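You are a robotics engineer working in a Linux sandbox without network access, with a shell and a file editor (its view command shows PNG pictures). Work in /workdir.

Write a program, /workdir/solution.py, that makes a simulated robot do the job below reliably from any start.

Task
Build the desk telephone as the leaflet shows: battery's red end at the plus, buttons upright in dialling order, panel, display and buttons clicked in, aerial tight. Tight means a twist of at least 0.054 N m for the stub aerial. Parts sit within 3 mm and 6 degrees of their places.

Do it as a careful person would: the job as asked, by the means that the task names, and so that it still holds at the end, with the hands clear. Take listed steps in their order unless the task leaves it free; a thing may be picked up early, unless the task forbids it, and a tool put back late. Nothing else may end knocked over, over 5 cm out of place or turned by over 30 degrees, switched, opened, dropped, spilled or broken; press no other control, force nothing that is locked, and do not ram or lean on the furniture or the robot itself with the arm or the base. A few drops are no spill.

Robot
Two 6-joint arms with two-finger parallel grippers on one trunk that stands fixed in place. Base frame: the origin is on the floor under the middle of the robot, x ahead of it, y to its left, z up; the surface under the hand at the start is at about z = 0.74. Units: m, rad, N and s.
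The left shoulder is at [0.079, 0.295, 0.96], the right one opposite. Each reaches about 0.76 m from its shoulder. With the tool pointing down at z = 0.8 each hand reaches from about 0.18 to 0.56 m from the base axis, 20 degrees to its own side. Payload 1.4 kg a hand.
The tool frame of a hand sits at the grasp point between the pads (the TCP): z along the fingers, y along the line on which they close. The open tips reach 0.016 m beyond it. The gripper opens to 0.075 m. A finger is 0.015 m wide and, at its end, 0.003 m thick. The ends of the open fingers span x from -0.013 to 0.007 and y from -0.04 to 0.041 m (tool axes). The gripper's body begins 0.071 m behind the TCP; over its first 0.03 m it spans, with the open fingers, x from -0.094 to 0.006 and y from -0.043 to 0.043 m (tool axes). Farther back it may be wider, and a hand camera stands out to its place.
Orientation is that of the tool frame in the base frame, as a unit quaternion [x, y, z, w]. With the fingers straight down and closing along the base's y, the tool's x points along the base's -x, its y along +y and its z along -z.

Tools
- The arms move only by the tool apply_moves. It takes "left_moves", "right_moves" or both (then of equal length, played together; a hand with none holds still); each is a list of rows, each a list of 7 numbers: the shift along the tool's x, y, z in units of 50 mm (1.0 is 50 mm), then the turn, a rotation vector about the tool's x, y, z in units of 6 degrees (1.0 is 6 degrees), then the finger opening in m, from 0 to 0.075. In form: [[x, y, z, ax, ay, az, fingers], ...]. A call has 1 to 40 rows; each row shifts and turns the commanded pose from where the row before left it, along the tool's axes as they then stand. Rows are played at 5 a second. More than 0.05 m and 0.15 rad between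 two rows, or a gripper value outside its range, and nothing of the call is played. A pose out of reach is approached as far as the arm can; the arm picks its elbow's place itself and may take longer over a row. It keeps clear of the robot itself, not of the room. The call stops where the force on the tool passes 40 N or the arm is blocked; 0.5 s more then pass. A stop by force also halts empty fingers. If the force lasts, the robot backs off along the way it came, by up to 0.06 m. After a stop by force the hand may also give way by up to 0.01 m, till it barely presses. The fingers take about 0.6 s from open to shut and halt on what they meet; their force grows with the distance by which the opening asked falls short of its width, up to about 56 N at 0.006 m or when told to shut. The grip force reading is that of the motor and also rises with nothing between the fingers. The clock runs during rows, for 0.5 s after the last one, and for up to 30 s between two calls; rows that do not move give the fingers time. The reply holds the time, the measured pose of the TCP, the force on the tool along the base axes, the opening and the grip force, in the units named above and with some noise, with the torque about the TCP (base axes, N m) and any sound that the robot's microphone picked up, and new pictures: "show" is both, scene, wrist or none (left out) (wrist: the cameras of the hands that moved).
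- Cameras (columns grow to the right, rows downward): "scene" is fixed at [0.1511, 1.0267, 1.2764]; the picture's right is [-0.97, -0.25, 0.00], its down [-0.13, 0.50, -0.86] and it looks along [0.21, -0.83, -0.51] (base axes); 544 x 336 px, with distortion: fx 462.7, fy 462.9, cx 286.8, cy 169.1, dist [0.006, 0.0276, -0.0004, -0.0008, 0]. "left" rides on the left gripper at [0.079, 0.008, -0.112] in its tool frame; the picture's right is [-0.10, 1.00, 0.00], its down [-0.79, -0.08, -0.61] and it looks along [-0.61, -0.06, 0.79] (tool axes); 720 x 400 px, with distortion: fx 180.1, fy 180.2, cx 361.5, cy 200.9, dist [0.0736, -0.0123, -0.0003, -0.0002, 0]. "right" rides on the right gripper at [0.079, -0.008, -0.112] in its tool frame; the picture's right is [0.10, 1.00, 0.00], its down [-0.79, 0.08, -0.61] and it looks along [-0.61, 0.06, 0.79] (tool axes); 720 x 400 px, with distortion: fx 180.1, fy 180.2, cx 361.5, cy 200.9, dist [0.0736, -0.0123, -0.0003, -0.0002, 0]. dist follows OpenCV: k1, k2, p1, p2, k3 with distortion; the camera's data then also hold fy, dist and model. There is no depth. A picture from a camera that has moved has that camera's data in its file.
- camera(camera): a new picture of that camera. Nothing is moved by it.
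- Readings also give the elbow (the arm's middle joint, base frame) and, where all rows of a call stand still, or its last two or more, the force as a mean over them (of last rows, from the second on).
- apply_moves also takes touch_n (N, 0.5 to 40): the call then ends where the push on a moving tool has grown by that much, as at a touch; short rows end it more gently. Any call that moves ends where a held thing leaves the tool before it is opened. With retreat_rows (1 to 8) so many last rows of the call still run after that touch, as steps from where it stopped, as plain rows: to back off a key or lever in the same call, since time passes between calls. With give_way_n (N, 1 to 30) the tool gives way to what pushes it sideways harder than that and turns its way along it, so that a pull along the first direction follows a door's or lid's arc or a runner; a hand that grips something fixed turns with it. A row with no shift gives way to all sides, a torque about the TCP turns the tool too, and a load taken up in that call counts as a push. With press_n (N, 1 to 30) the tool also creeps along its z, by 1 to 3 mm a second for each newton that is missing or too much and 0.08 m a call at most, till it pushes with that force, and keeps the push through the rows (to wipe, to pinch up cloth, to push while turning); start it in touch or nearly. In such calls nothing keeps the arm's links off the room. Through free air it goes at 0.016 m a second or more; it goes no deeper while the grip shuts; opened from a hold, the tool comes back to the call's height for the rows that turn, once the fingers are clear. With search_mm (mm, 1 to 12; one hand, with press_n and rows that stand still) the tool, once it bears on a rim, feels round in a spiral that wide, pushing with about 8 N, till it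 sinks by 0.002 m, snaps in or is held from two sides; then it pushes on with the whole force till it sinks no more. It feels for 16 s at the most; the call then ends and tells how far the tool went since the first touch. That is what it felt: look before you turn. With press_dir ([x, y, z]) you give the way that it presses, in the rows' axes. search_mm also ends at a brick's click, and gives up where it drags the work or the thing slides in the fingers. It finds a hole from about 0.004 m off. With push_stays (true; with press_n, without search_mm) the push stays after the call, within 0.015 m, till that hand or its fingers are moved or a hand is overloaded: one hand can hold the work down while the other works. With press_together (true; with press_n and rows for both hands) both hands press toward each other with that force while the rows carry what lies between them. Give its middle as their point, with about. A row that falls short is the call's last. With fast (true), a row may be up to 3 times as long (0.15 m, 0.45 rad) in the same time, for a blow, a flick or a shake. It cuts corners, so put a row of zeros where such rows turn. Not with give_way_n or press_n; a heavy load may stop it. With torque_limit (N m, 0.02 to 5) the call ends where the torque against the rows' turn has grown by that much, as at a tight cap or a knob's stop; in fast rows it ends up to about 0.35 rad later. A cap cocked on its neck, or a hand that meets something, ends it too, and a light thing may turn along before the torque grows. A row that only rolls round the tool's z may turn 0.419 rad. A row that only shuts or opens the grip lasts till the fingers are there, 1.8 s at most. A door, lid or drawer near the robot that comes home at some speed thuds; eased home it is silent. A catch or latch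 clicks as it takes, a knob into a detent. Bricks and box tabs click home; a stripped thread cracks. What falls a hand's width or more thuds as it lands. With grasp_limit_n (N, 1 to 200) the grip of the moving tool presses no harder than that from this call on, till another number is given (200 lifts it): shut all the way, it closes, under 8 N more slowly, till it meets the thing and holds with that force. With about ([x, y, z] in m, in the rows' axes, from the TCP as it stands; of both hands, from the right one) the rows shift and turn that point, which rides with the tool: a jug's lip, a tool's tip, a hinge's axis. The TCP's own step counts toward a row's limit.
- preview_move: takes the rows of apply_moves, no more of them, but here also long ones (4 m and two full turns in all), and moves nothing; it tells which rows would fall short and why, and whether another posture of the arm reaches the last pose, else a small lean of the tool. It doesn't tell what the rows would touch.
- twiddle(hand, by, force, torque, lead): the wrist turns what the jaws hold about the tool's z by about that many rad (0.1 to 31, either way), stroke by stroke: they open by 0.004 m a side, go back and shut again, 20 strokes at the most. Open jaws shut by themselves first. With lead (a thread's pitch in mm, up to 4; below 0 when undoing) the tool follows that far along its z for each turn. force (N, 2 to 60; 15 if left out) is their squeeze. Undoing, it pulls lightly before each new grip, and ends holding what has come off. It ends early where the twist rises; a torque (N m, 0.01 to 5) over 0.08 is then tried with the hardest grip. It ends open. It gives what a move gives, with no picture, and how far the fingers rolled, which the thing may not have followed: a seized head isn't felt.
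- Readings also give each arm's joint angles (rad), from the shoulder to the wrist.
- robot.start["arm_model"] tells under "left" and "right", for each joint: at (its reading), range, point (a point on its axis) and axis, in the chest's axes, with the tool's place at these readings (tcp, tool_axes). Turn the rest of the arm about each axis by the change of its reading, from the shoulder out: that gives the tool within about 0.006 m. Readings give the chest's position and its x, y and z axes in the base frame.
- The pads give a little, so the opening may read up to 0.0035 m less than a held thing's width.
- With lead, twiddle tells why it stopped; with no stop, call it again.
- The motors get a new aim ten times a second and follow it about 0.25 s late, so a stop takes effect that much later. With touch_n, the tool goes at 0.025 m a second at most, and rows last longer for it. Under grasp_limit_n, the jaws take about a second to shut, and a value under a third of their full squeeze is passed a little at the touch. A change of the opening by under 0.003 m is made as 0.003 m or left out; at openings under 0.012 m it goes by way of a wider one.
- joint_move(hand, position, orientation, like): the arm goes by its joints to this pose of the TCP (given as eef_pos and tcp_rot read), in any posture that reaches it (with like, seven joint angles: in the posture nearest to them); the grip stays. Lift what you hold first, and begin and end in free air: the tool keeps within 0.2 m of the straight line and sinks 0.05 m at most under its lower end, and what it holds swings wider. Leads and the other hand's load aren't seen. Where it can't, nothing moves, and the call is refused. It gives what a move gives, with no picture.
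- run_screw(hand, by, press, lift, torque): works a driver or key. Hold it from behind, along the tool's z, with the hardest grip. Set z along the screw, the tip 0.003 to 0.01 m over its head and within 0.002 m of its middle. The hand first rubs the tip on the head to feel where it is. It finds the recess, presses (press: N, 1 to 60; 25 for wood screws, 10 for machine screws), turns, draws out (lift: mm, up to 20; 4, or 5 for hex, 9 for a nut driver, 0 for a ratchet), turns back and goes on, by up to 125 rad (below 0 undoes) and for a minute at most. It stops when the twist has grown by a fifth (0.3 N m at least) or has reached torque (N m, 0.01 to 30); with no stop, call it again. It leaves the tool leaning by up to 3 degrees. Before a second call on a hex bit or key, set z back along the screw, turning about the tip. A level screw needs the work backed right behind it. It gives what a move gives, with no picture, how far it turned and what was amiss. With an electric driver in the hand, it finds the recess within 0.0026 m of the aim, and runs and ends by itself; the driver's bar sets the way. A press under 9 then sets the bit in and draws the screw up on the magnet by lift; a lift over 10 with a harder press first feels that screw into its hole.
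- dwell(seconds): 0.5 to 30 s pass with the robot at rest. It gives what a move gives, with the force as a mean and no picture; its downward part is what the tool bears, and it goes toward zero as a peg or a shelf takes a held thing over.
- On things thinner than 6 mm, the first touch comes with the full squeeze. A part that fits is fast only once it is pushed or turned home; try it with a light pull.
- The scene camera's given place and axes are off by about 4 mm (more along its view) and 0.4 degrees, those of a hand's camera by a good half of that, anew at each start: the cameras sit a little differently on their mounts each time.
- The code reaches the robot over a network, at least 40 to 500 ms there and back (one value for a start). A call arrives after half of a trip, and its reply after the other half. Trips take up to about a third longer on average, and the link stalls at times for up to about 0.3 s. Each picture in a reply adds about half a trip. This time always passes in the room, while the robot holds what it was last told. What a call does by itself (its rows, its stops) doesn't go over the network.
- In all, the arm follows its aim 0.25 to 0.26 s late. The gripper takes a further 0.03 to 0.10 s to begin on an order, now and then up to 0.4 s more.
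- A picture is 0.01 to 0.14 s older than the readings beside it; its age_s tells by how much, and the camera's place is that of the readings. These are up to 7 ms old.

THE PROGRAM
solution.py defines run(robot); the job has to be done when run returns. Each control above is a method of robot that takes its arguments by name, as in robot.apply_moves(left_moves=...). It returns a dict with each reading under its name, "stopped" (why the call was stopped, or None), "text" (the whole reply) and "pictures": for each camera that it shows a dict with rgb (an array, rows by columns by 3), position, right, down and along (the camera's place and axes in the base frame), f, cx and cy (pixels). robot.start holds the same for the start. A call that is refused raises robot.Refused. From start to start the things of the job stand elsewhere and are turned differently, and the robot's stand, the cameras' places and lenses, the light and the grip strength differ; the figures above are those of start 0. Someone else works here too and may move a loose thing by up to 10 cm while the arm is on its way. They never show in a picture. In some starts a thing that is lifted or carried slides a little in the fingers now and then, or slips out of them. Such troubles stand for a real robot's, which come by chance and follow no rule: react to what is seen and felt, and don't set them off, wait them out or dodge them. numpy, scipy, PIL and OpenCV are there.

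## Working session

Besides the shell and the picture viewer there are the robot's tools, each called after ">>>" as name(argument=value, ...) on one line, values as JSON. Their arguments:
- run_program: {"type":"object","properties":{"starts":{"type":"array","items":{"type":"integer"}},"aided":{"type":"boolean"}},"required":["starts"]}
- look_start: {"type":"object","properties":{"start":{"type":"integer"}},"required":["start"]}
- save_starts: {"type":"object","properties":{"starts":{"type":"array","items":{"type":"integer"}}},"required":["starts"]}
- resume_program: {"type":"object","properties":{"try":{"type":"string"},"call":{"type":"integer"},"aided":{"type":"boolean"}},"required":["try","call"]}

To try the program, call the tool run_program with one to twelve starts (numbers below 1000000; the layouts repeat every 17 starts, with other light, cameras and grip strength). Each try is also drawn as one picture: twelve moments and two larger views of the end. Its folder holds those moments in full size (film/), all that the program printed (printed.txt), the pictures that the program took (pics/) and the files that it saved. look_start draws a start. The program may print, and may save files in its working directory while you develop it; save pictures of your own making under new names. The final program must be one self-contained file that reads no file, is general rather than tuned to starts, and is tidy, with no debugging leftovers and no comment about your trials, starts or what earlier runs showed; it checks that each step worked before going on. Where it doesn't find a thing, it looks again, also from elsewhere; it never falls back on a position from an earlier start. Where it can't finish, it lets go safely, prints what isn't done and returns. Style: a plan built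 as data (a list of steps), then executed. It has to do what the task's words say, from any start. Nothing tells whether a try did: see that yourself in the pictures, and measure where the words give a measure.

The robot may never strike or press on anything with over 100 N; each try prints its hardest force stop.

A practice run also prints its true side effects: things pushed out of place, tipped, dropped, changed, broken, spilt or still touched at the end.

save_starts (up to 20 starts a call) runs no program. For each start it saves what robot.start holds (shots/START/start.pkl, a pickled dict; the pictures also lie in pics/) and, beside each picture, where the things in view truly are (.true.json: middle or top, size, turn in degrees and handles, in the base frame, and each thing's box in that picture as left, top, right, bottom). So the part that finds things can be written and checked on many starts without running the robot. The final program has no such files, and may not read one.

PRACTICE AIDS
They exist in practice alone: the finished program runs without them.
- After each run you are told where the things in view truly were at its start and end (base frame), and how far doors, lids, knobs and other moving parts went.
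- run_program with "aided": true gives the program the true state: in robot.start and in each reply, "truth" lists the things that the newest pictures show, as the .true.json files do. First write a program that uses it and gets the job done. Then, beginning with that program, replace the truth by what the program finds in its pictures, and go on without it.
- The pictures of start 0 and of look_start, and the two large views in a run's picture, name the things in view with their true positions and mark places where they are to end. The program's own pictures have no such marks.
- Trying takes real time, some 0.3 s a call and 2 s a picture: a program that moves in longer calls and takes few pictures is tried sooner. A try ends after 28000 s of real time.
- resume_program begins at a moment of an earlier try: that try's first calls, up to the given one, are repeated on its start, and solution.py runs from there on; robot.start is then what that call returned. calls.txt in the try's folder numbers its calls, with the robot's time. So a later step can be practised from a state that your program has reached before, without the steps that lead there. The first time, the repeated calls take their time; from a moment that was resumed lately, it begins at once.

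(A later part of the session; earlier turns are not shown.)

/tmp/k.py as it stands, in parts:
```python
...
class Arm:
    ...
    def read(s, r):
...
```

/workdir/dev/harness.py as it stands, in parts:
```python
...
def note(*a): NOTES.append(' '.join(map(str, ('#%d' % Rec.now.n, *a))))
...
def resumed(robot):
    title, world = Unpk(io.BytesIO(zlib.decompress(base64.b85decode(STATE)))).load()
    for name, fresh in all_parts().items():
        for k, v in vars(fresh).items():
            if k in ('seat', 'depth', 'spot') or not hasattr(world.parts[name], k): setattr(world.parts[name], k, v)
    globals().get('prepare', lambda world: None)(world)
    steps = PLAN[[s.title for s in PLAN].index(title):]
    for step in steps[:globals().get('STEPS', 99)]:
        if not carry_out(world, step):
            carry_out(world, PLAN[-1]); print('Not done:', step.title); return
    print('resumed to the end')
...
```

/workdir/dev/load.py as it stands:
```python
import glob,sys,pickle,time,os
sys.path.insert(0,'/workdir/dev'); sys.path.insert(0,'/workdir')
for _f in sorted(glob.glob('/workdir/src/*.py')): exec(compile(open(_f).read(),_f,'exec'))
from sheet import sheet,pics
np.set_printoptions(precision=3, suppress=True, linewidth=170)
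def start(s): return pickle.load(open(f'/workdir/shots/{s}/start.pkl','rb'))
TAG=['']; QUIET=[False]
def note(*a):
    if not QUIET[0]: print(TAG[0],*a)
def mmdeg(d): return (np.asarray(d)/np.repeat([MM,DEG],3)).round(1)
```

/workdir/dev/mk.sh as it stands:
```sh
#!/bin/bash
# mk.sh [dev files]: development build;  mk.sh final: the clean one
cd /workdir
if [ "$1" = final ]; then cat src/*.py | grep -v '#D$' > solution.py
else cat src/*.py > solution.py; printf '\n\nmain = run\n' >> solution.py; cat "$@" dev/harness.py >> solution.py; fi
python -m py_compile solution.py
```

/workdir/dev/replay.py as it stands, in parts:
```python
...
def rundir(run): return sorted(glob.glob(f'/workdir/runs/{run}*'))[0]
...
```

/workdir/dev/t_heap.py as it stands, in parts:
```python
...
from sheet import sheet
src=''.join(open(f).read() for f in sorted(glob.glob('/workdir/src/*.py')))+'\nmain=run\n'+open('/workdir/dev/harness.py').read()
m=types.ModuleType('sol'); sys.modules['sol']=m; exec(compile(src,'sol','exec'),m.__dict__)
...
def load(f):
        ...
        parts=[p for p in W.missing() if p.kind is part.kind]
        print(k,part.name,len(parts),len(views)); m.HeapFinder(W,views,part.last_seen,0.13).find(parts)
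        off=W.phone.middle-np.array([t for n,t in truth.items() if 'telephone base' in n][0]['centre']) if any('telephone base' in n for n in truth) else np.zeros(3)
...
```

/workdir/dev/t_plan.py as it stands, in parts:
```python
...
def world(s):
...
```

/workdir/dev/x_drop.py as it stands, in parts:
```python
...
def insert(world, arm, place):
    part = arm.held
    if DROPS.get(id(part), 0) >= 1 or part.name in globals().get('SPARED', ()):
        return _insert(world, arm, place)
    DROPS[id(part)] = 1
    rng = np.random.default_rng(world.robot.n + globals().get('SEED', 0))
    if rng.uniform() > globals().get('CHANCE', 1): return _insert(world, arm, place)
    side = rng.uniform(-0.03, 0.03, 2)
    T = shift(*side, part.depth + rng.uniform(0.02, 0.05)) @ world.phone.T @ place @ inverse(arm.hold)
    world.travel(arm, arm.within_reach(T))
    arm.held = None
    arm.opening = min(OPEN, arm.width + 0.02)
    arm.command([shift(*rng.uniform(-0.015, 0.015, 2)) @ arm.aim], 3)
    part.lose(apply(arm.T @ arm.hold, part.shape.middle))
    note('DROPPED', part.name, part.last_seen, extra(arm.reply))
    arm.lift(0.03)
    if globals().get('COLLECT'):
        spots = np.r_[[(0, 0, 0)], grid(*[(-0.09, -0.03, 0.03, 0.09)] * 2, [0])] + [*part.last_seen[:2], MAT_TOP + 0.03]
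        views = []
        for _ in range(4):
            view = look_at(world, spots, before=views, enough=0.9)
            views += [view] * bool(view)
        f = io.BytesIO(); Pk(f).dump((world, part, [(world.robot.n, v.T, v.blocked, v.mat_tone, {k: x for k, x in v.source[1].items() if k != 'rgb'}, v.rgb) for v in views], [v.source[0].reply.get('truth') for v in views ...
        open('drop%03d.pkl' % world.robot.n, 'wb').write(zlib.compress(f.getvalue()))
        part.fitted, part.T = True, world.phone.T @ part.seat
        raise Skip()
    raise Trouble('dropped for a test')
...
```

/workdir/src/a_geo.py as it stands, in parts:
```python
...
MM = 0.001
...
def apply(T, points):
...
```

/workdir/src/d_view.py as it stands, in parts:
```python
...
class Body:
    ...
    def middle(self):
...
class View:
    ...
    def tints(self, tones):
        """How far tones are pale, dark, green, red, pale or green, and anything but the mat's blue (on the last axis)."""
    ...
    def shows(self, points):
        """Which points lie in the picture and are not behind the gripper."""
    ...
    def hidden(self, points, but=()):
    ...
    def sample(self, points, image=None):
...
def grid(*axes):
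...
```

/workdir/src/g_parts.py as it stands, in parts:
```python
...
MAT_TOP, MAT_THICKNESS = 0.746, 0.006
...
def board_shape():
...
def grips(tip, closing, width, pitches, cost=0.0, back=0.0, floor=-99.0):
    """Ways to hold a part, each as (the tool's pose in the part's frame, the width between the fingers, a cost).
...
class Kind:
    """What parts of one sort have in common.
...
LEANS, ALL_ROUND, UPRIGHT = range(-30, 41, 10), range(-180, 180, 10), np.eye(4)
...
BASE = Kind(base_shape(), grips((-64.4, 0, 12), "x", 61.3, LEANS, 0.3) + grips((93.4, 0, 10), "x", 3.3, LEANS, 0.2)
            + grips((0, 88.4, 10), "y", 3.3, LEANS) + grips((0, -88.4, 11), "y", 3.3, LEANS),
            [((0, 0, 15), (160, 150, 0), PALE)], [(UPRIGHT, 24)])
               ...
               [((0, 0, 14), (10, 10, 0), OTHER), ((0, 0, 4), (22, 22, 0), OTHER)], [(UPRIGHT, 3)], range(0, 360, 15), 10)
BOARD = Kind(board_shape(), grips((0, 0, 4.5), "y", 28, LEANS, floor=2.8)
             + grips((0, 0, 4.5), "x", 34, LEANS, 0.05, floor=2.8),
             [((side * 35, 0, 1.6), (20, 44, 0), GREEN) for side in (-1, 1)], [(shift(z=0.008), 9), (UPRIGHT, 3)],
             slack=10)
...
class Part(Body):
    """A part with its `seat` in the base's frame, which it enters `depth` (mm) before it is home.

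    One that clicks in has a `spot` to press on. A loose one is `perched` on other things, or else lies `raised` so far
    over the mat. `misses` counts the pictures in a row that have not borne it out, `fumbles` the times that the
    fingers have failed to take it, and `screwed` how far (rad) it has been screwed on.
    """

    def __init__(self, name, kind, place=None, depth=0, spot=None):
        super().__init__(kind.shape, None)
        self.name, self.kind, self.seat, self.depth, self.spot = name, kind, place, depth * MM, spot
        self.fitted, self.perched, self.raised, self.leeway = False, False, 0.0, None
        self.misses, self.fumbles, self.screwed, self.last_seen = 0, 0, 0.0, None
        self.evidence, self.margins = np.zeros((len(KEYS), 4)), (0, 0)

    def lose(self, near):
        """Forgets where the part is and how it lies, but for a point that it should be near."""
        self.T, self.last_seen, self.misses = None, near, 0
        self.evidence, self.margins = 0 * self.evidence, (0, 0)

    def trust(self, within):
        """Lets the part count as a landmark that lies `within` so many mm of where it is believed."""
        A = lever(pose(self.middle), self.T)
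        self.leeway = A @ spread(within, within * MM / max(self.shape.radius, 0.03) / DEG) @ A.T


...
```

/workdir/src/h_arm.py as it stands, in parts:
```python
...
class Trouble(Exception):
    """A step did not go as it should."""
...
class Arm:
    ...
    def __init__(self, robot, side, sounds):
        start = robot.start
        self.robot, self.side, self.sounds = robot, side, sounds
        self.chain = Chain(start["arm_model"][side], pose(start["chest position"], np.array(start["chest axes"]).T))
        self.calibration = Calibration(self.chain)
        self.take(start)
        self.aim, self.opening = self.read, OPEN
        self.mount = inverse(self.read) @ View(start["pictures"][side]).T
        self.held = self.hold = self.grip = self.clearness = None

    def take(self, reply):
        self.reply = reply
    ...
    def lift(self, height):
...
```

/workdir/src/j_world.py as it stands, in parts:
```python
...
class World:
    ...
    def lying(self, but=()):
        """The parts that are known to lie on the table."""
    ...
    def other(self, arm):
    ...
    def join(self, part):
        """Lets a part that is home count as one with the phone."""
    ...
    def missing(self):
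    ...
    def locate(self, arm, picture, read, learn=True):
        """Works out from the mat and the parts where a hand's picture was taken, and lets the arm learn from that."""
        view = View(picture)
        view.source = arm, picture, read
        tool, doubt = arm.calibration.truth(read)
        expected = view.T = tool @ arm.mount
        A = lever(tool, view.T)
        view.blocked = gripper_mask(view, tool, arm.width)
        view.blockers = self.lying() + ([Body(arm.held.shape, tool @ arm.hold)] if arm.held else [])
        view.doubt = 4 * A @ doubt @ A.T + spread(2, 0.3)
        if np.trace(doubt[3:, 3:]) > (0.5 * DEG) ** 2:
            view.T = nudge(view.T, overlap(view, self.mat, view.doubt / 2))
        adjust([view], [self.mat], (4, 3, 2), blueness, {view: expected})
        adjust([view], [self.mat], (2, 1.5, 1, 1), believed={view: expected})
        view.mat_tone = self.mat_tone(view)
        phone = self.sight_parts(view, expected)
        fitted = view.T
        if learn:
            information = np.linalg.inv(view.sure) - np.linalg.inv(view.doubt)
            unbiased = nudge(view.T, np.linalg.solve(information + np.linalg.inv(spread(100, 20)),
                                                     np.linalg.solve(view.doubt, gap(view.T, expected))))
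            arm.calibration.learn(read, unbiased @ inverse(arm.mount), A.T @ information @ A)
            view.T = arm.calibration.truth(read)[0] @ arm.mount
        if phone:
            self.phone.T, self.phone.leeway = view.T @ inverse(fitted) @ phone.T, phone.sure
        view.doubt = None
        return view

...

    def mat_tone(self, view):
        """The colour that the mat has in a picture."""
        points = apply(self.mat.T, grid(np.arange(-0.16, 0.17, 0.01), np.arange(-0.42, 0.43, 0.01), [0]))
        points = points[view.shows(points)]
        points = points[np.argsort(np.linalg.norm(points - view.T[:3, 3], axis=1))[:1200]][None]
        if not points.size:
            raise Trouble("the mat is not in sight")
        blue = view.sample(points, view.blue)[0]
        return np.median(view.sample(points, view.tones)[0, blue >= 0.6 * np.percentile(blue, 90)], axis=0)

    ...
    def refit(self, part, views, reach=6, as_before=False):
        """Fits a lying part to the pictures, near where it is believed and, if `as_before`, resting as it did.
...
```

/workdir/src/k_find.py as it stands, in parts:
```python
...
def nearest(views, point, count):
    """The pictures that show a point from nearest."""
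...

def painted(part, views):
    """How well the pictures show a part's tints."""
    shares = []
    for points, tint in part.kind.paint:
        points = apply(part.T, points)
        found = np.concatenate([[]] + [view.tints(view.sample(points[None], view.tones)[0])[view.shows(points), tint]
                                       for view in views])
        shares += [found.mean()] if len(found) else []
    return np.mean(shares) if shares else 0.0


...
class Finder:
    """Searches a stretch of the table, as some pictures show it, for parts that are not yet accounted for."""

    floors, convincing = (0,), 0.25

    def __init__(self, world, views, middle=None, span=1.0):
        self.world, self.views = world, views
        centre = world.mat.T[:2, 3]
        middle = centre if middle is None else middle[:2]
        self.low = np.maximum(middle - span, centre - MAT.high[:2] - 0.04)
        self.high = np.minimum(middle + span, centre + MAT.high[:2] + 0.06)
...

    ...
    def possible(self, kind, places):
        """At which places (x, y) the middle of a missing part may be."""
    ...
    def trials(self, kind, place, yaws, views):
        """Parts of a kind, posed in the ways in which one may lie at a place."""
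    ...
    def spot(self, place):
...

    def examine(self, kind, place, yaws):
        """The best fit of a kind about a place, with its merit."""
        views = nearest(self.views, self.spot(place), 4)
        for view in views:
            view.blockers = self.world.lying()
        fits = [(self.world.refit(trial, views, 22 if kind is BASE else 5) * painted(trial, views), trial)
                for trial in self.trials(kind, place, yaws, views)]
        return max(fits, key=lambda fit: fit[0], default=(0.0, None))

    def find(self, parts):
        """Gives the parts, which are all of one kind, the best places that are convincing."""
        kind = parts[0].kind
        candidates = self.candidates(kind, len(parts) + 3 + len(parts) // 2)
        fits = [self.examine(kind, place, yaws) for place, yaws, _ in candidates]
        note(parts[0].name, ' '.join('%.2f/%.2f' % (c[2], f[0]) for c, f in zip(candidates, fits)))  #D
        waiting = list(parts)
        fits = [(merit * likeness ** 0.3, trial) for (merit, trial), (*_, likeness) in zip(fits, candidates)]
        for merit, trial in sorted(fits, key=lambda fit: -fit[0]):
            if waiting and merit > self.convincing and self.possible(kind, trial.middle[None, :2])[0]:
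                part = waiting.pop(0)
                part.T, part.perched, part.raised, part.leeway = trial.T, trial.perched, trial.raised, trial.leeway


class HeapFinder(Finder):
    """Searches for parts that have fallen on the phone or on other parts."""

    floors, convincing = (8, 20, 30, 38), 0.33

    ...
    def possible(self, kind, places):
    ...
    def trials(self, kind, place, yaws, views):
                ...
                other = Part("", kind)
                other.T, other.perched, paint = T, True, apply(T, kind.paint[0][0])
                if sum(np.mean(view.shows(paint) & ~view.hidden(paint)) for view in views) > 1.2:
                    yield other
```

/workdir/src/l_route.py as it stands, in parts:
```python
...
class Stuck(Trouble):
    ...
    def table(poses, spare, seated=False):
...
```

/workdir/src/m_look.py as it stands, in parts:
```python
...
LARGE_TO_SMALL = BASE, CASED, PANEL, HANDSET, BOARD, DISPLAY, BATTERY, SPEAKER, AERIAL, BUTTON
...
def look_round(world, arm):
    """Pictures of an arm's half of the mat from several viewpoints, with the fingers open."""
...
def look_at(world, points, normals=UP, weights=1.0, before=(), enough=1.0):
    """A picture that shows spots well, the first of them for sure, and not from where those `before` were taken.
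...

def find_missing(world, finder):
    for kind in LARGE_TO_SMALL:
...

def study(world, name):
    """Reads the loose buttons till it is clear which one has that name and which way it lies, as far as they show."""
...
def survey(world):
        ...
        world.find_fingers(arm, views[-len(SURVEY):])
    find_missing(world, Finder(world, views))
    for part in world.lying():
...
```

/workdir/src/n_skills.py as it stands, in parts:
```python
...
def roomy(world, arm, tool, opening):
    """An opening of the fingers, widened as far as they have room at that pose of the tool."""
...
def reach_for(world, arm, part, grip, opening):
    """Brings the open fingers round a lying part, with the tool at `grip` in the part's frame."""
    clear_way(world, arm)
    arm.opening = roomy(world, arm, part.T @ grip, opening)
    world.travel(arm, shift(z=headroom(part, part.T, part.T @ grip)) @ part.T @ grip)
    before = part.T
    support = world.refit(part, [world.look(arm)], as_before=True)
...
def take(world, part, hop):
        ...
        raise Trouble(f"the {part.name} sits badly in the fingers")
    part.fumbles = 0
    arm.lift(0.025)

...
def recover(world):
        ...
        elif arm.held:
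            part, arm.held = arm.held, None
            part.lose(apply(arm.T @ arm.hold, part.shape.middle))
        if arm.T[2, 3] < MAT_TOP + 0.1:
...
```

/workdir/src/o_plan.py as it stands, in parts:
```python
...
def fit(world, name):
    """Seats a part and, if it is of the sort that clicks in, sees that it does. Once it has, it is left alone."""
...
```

```bash
cd /workdir; python - <<'P'
def sub(f,a,b):
    s=open(f).read(); assert s.count(a)==1,(f,a,s.count(a)); open(f,'w').write(s.replace(a,b))
f='src/k_find.py'
s=open(f).read()
i=s.index('    def examine(self'); j=s.index('class HeapFinder')
s=s[:i]+'''    def examine(self, kind, place, yaws):
        """The best fit of a kind about a place, with its merit."""
        views, fits = nearest(self.views, self.spot(place), 4), [(0.0, None)]
        for view in views:
            view.blockers = self.world.lying()
        for trial in self.trials(kind, place, yaws, views):
            support = self.world.refit(trial, views, 22 if kind is BASE else 5)
            if sum(in_sight(view, trial, kind.paint[0][0]).mean() for view in views) > self.sightings:
                fits.append((support * painted(trial, views), trial))
        return max(fits, key=lambda fit: fit[0])

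    def finds(self, kind, count):
        """The convincing fits, with their merits, where so many parts of a kind are missing."""
        candidates = self.candidates(kind, count + 3 + count // 2)
        fits = [self.examine(kind, place, yaws) for place, yaws, _ in candidates]
        note(type(self).__name__, ' '.join('%.2f/%.2f' % (c[2], f[0]) for c, f in zip(candidates, fits)))  #D
        fits = [(merit * likeness ** 0.3, trial) for (merit, trial), (*_, likeness) in zip(fits, candidates)]
        return [(merit, trial, self) for merit, trial in fits if merit > self.convincing]


'''+s[j:]
open(f,'w').write(s)
sub(f,'''    floors, convincing = (0,), 0.25
''','''    floors, sightings, convincing = (0,), 0.5, 0.25
''')
sub(f,'''    """Searches a stretch of the table, as some pictures show it, for parts that are not yet accounted for."""
''','''    """Searches a stretch of the table, as some pictures show it, for parts that are not yet accounted for.

    They may lie on any of the `floors` (mm over the mat). A find has to be in sight in at least so many pictures
    (`sightings`) and to have a `convincing` merit.
    """
''')
sub(f,'floors, convincing = (8, 20, 30, 38), 0.33','floors, sightings, convincing = (8, 20, 30, 38), 1.2, 0.33')
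sub(f,'''                other.T, other.perched, paint = T, True, apply(T, kind.paint[0][0])
                if sum(np.mean(view.shows(paint) & ~view.hidden(paint)) for view in views) > 1.2:
                    yield other
''','''                other.T, other.perched = T, True
                yield other
''')
sub(f,'''def painted(part, views):
    """How well the pictures show a part's tints."""
    shares = []
    for points, tint in part.kind.paint:
        points = apply(part.T, points)
        found = np.concatenate([[]] + [view.tints(view.sample(points[None], view.tones)[0])[view.shows(points), tint]
                                       for view in views])
''','''def in_sight(view, part, points):
    """Which of a part's points a picture shows, with nothing else in front of them."""
    points = apply(part.T, points)
    return view.shows(points) & ~view.hidden(points, [part])


def painted(part, views):
    """How well the pictures show a part's tints."""
    shares = []
    for points, tint in part.kind.paint:
        found = np.concatenate([[]] + [view.tints(view.sample(apply(part.T, points)[None], view.tones)[0])
                                       [in_sight(view, part, points), tint] for view in views])
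''')
f='src/m_look.py'
s=open(f).read()
i=s.index('def find_missing'); j=s.index('def study')
s=s[:i]+'''def find_missing(world, finders):
    """Gives the missing parts the best places that the finders have for them."""
    for kind in LARGE_TO_SMALL:
        waiting = [part for part in world.missing() if part.kind is kind]
        finds = [find for finder in finders if waiting for find in finder.finds(kind, len(waiting))]
        for _, trial, finder in sorted(finds, key=lambda find: -find[0]):
            if waiting and finder.possible(kind, trial.middle[None, :2])[0]:
                part = waiting.pop(0)
                part.T, part.perched, part.raised, part.leeway = trial.T, trial.perched, trial.raised, trial.leeway
                note('  found', part.name, part.middle.round(3), part.perched)  #D


def search(world, views, middle=None, span=1.0):
    """Looks for the missing parts in some pictures, and in further ones of the likeliest places."""
    for closer in range(4):
        fallen = any(part.fallen for part in world.missing()) and world.phone.T is not None
        finders = [sort(world, views, middle, span) for sort in (Finder, HeapFinder)[:1 + fallen]]
        find_missing(world, finders)
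        if not world.missing() or closer == 3:
            return
        for finder in finders:
            for place, *_ in finder.candidates(world.missing()[0].kind, 1 + closer)[-2:]:
                view = look_at(world, finder.spot(place)[None], before=views)
                views = views + [view] * bool(view)


def seek(world):
    """Finds the parts that have gone astray: round where they last were, and else all over the table."""
    for part in world.missing():
        if part.T is None and part.last_seen is not None:
            print(f"Looking for the {part.name}.")
            spots = np.r_[[(0, 0, 0)], grid(*[(-0.09, -0.03, 0.03, 0.09)] * 2, [0])] + [*part.last_seen[:2], MAT_TOP]
            views, weights = [], np.ones(len(spots))
            for _ in range(3):
                view = look_at(world, spots, weights=weights, before=views, enough=0.8)
                if view:
                    views.append(view)
                    weights *= np.where(view.shows(spots) & ~view.hidden(spots), 0.4, 1)
            if views:
                search(world, views, part.last_seen, 0.13)
    if world.missing():
        search(world, [view for arm in world.arms.values() for view in look_round(world, arm)])
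    if world.missing():
        raise Trouble("can't find the " + ", the ".join(part.name for part in world.missing()))


def account(world):
    """Makes sure of the parts that the latest pictures have not borne out, once those that have fallen are found."""
    for _ in range(6):
        for part in world.lying():
            if part.misses and not (part is world.phone and any(other.fallen for other in world.missing())):
                near = part.middle
                view = look_at(world, near[None], enough=1.1 if part.shape.radius < 0.05 else 0.8)
                support = world.refit(part, [view]) * painted(part, [view]) ** 0.5 if view else 0.0
                note(' check', part.name, '%.2f' % support, (part.middle - near) / MM)  #D
                part.misses = 0
                if support < 0.45:
                    part.lose(near)
        if not world.missing():
            return
        seek(world)


'''+s[j:]
open(f,'w').write(s)
sub(f,'find_missing(world, Finder(world, views))','find_missing(world, [Finder(world, views)])')
f='src/g_parts.py'
sub(f,'''        self.misses, self.fumbles, self.screwed, self.last_seen = 0, 0, 0.0, None
''','''        self.misses, self.fumbles, self.screwed, self.last_seen, self.fallen = 0, 0, 0.0, None, False
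''')
sub(f,'''        self.T, self.last_seen, self.misses = None, near, 0
''','''        self.T, self.last_seen, self.misses = None, near, 0
        self.fallen |= self.perched
''')
sub(f,'''    over the mat. `misses` counts the pictures in a row that have not borne it out, `fumbles` the times that the
    fingers have failed to take it, and `screwed` how far (rad) it has been screwed on.''','''    over the mat; one that has `fallen` may be anywhere. `misses` counts the pictures in a row that have not borne it
    out, `fumbles` the times that the fingers have failed to take it, and `screwed` how far (rad) it is screwed on.''')
sub(f,'''BOARD = Kind(board_shape(), grips((0, 0, 4.5), "y", 28, LEANS, floor=2.8)
             + grips((0, 0, 4.5), "x", 34, LEANS, 0.05, floor=2.8),''','''BOARD = Kind(board_shape(), grips((0, 0, 5.3), "y", 28, LEANS, floor=3.8)
             + grips((0, 0, 5), "x", 34, LEANS, 0.05, floor=3),''')
f='src/n_skills.py'
sub(f,'''            part, arm.held = arm.held, None
''','''            part, arm.held, arm.held.fallen = arm.held, None, True
'''.replace('part, arm.held, arm.held.fallen = arm.held, None, True','part, arm.held = arm.held, None\n            part.fallen = True'))
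sub(f,'''    arm.opening = roomy(world, arm, part.T @ grip, opening)
''','''    arm.opening = opening if part.kind is BOARD else roomy(world, arm, part.T @ grip, opening)
''')
sub(f,'''    """Brings the open fingers round a lying part, with the tool at `grip` in the part's frame."""
''','''    """Brings the open fingers round a lying part, with the tool at `grip` in the part's frame.

    They keep well inside the board's edges, which overhang its rails.
    """
''')
sub(f,'''    part.fumbles = 0
    arm.lift(0.025)''','''    part.fumbles, part.fallen = 0, False
    arm.lift(0.025)''')
f='src/j_world.py'
sub(f,'''        view.mat_tone = self.mat_tone(view)
''','''        view.mat_tone = arm.mat_tone = self.mat_tone(view, arm.mat_tone)
''')
sub(f,'''    def mat_tone(self, view):
        """The colour that the mat has in a picture."""''','''    def mat_tone(self, view, before):
        """The colour that the mat has in a picture, or the one that it had `before` if little of it shows."""''')
sub(f,'''        if not points.size:
            raise Trouble("the mat is not in sight")
''','''        if points.shape[1] < 20:
            return before
''')
sub('src/h_arm.py','''        self.held = self.hold = self.grip = self.clearness = None
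''','''        self.held = self.hold = self.grip = self.clearness = None
        self.mat_tone = np.log([90, 120, 155])
''')
s=open('dev/x_drop.py').read()
s=s.replace("    part.lose(apply","    part.fallen = True; part.lose(apply")
open('dev/x_drop.py','w').write(s)
s=open('dev/harness.py').read()
s=s.replace("    globals().get('prepare'","    for arm in world.arms.values(): arm.mat_tone = getattr(arm, 'mat_tone', np.log([90, 120, 155]))\n    globals().get('prepare'")
open('dev/harness.py','w').write(s)
s=open('dev/t_heap.py').read()
s=s.replace("m.HeapFinder(W,views,part.last_seen,0.13).find(parts)","m.find_missing(W,[F(W,views,part.last_seen,0.13) for F in (m.Finder,m.HeapFinder)])")
open('dev/t_heap.py','w').write(s)
P
cd dev; export OMP_NUM_THREADS=1 OPENBLAS_NUM_THREADS=1; python t_heap.py 036 0 2 | grep -v "^ *$"; python - <<'P'
from t_heap import *
for f in sorted(glob.glob(rundir('036')+'/drop*.pkl'))[:2]: print([np.exp(v.mat_tone).round() for v in load(f)[2]])
P
cat t_find.py | head -30
```

```text
0 button 3 1 4
    Finder 0.17/0.41 0.16/0.24 0.16/0.23 0.16/0.20
    HeapFinder 0.77/0.00 0.53/0.56 0.50/0.50 0.48/0.42
      found button 3 [ 0.43 -0.05  0.79] True
      number three button [ 1.  1. -1.] tilt 39 133
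      9 s
2 button 5 3 4
    Finder 0.23/0.23 0.22/0.22 0.21/0.23 0.11/0.26 0.09/0.22 0.07/0.20 0.06/0.20
    HeapFinder 0.68/0.66 0.56/0.30 0.54/0.30 0.42/0.52 0.41/0.52 0.39/0.04 0.38/0.29
      found button 3 [0.38 0.01 0.79] True
      found button 4 [ 0.43 -0.05  0.79] True
      found button 5 [0.46 0.04 0.78] True
      number five button [1. 0. 1.] tilt 90 90
      number three button [ 0.  1. -0.] tilt 40 130
      number four button [0. 0. 0.] tilt 0 1
      18 s
[array([ 83., 116., 149.], dtype=float32), array([ 74., 104., 132.], dtype=float32), array([ 88., 122., 151.], dtype=float32), array([ 89., 124., 156.], dtype=float32)]
[array([ 75., 106., 133.], dtype=float32), array([ 86., 119., 149.], dtype=float32), array([ 86., 121., 153.], dtype=float32), array([ 90., 128., 161.], dtype=float32)]
import sys; sys.path.insert(0,'/workdir/dev')
from data import *
np.set_printoptions(precision=1)
if __name__=='__main__':
  for s in map(int,sys.argv[2:]):
    QUIET[0]=sys.argv[1]=='q'; t0=time.time(); W,vs,truth=cached(s,True); bad=[]; errs=[]
    for n,t in truth.items():
        if n not in W.parts: continue
        c=[p for p in W.parts.values() if p.kind is W.parts[n].kind and p.T is not None]
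        if not c: bad.append(n+' none'); continue
        p=min(c,key=lambda p:np.linalg.norm(p.middle-t['centre'])); e=(p.middle-t['centre'])/MM; tilt=angle_between(p.T[:3,2],UP); tilt=min(tilt,180-tilt)
        per={BUTTON:180,HANDSET:180,BOARD:180,SPEAKER:1e-3,AERIAL:1e-3}.get(p.kind,360); ey=wrap(yaw_of(p.T)-t['yaw'],per); errs.append([*e,ey])
        if np.linalg.norm(e)>2.5 or abs(ey)>5 or abs(tilt-min(t['tilt'],180-t['tilt']))>6: bad.append(f"{n} {e} yaw {ey:.0f} tilt {tilt:.0f}/{t['tilt']}")
    print(s,'%.0fs'%(time.time()-t0),'missing',[n for n,p in W.parts.items() if p.T is None],'rms',np.sqrt(np.median(np.array(errs)**2,0)),bad,flush=True)
```

```bash
cd /workdir; export OMP_NUM_THREADS=1 OPENBLAS_NUM_THREADS=1; dev/mk.sh && grep -c "HeapFinder" solution.py; cat dev/data.py | head -50
```

```text
2
"recorded surveys: raw(s) -> start, [(side, picture)], truth"
from load import *
from pv import files
NAMES={'telephone base':'base','phone cell pack':'battery','round loudspeaker':'speaker','main circuit board':'board','cordless handset':'handset','keypad panel':'panel','display unit':'display','call button':'button call','star button':'button *','hash button':'button #'}
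NAMES.update({f'number {w} button':f'button {k}' for k,w in enumerate('zero one two three four five six seven eight nine'.split())})
def raw(s):
    d=sorted(glob.glob(f'/workdir/runs/01[78]_start{s}'))[-1]; st,log=pickle.load(open(d+'/rec.pkl','rb')); F=files(d); out=[]; truth={}
    for t in st['truth']: truth[t['name']]=t
    for k,(n,kw,r) in enumerate(log,1):
        for t in r.get('truth') or []: truth.setdefault(t['name'],t)
        if n=='camera':
            p=dict(r['pictures'][kw['camera']]); p['rgb']=cv2.imread(F[k])[...,::-1].copy(); out.append((kw['camera'],p))
    return st,out,{NAMES.get(k,'aerial' if 'aerial' in k else k):v for k,v in truth.items()}
KINDS=(BASE,PANEL,HANDSET,BOARD,DISPLAY,BATTERY,SPEAKER,AERIAL,BUTTON)
def detect(W,vs,kinds=KINDS):
    F=Finder(W,vs)
    for p in W.parts.values(): p.T=None
    for kind in kinds: F.find([p for p in W.parts.values() if p.kind is kind])
def located(s):
    st,ps,truth=raw(s); q=QUIET[0]; QUIET[0]=True
    class R: start=st
    W=World(R); W.find_mat(W.arms['left'],st['pictures']['left']); vs=[]
    for k,(side,p) in enumerate(ps[:14]):
        vs.append(W.locate(W.arms[side],p))
        if k in(6,13): W.find_fingers(W.arms[side],vs[-7:])
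    detect(W,vs)
    for p in W.lying(): p.trust(5)
    vs=W.locate_anew(vs); QUIET[0]=q
    detect(W,vs)
    vs+=[W.locate(W.arms[side],p) for side,p in ps[14:]]
    d=np.r_[W.mat.T[:2,3]-(np.array(truth['board']['centre'][:2])+[-.1185,.2048]),0]
    for t in truth.values(): t['centre']=np.array(t['centre'])+d
    return W,vs,truth
def cached(s,fresh=False):
    f=f'/tmp/loc{s}.pkl'
    if fresh or not os.path.exists(f):
        W,vs,truth=located(s)
        for v in vs:
            for k in ('smooth','blue','tones','support','picture'): v.__dict__.pop(k,0)
            v.blockers=[]
        for a in W.arms.values(): a.robot=None; a.reply=None
        pickle.dump((W.mat.T,W.arms,vs,truth,{n:(p.T,p.raised,p.leeway) for n,p in W.parts.items()}),open(f,'wb'))
    T,arms,vs,truth,P=pickle.load(open(f,'rb'))
    W=World.__new__(World); W.arms=arms; W.parts=all_parts(); W.phone=W.parts['base']; W.mat=Body(MAT,T); W.fixtures=[]
    for n,p in W.parts.items(): p.T,p.raised,p.leeway=P[n]
    for v in vs: v.blockers=W.lying()
    return W,vs,truth
def tpose(shape,t): return flat_pose(*t['centre'],t['yaw'])@spin('x',90*(t['tilt']>45))@shift(*-shape.middle)
```

```bash
cd /workdir; ls; ls dev src; wc -l src/*.py solution.py; cat dev/mk.sh
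```

```text
__pycache__
dev
old
pics
runs
shots
solution.py
src
start0
tools_truth.py
dev:
ba.py
ba0.py
calls.py
data.py
ex1.py
ex10.py
ex11.py
ex12.py
ex2.py
ex3.py
ex4.py
ex5.py
ex6.py
ex7.py
ex8.py
ex9.py
exlib.py
g_collect.py
g_collect8.py
g_make.py
grips.py
harness.py
held_collect.py
ins.py
kin0.py
known0.py
lib0.py
load.py
mk.sh
models.py
n.sh
pv.py
replay.py
resume.sh
save.sh
sheet.py
snap.py
state.py
t_drift.py
t_drift2.py
t_false.py
t_find.py
t_fing.py
t_fing2.py
t_hand.py
t_heap.py
t_held.py
t_held2.py
t_held3.py
t_held4.py
t_lag.py
t_lag2.py
t_look.py
t_over.py
t_ph.py
t_plan.py
t_rails.py
t_read.py
t_sup.py
t_why.py
t_why2.py
t_why3.py
track.py
tw_lib.py
tw_lib2.py
v5.py
vis0.py
widths.py
x_aer.py
x_drop.py
xarm.py

src:
a_geo.py
b_shape.py
c_chain.py
d_view.py
e_hand.py
f_calib.py
g_parts.py
h_arm.py
i_room.py
j_world.py
k_find.py
ka_read.py
l_route.py
m_look.py
n_skills.py
o_plan.py
    90 src/a_geo.py
   129 src/b_shape.py
    75 src/c_chain.py
   257 src/d_view.py
    53 src/e_hand.py
   100 src/f_calib.py
   240 src/g_parts.py
   216 src/h_arm.py
    53 src/i_room.py
   245 src/j_world.py
   207 src/k_find.py
   140 src/ka_read.py
   150 src/l_route.py
   201 src/m_look.py
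   328 src/n_skills.py
    88 src/o_plan.py
  2631 solution.py
  5203 total
#!/bin/bash
# mk.sh [dev files]: development build;  mk.sh final: the clean one
cd /workdir
if [ "$1" = final ]; then cat src/*.py | grep -v '#D$' > solution.py
else cat src/*.py > solution.py; printf '\n\nmain = run\n' >> solution.py; cat "$@" dev/harness.py >> solution.py; fi
python -m py_compile solution.py
```

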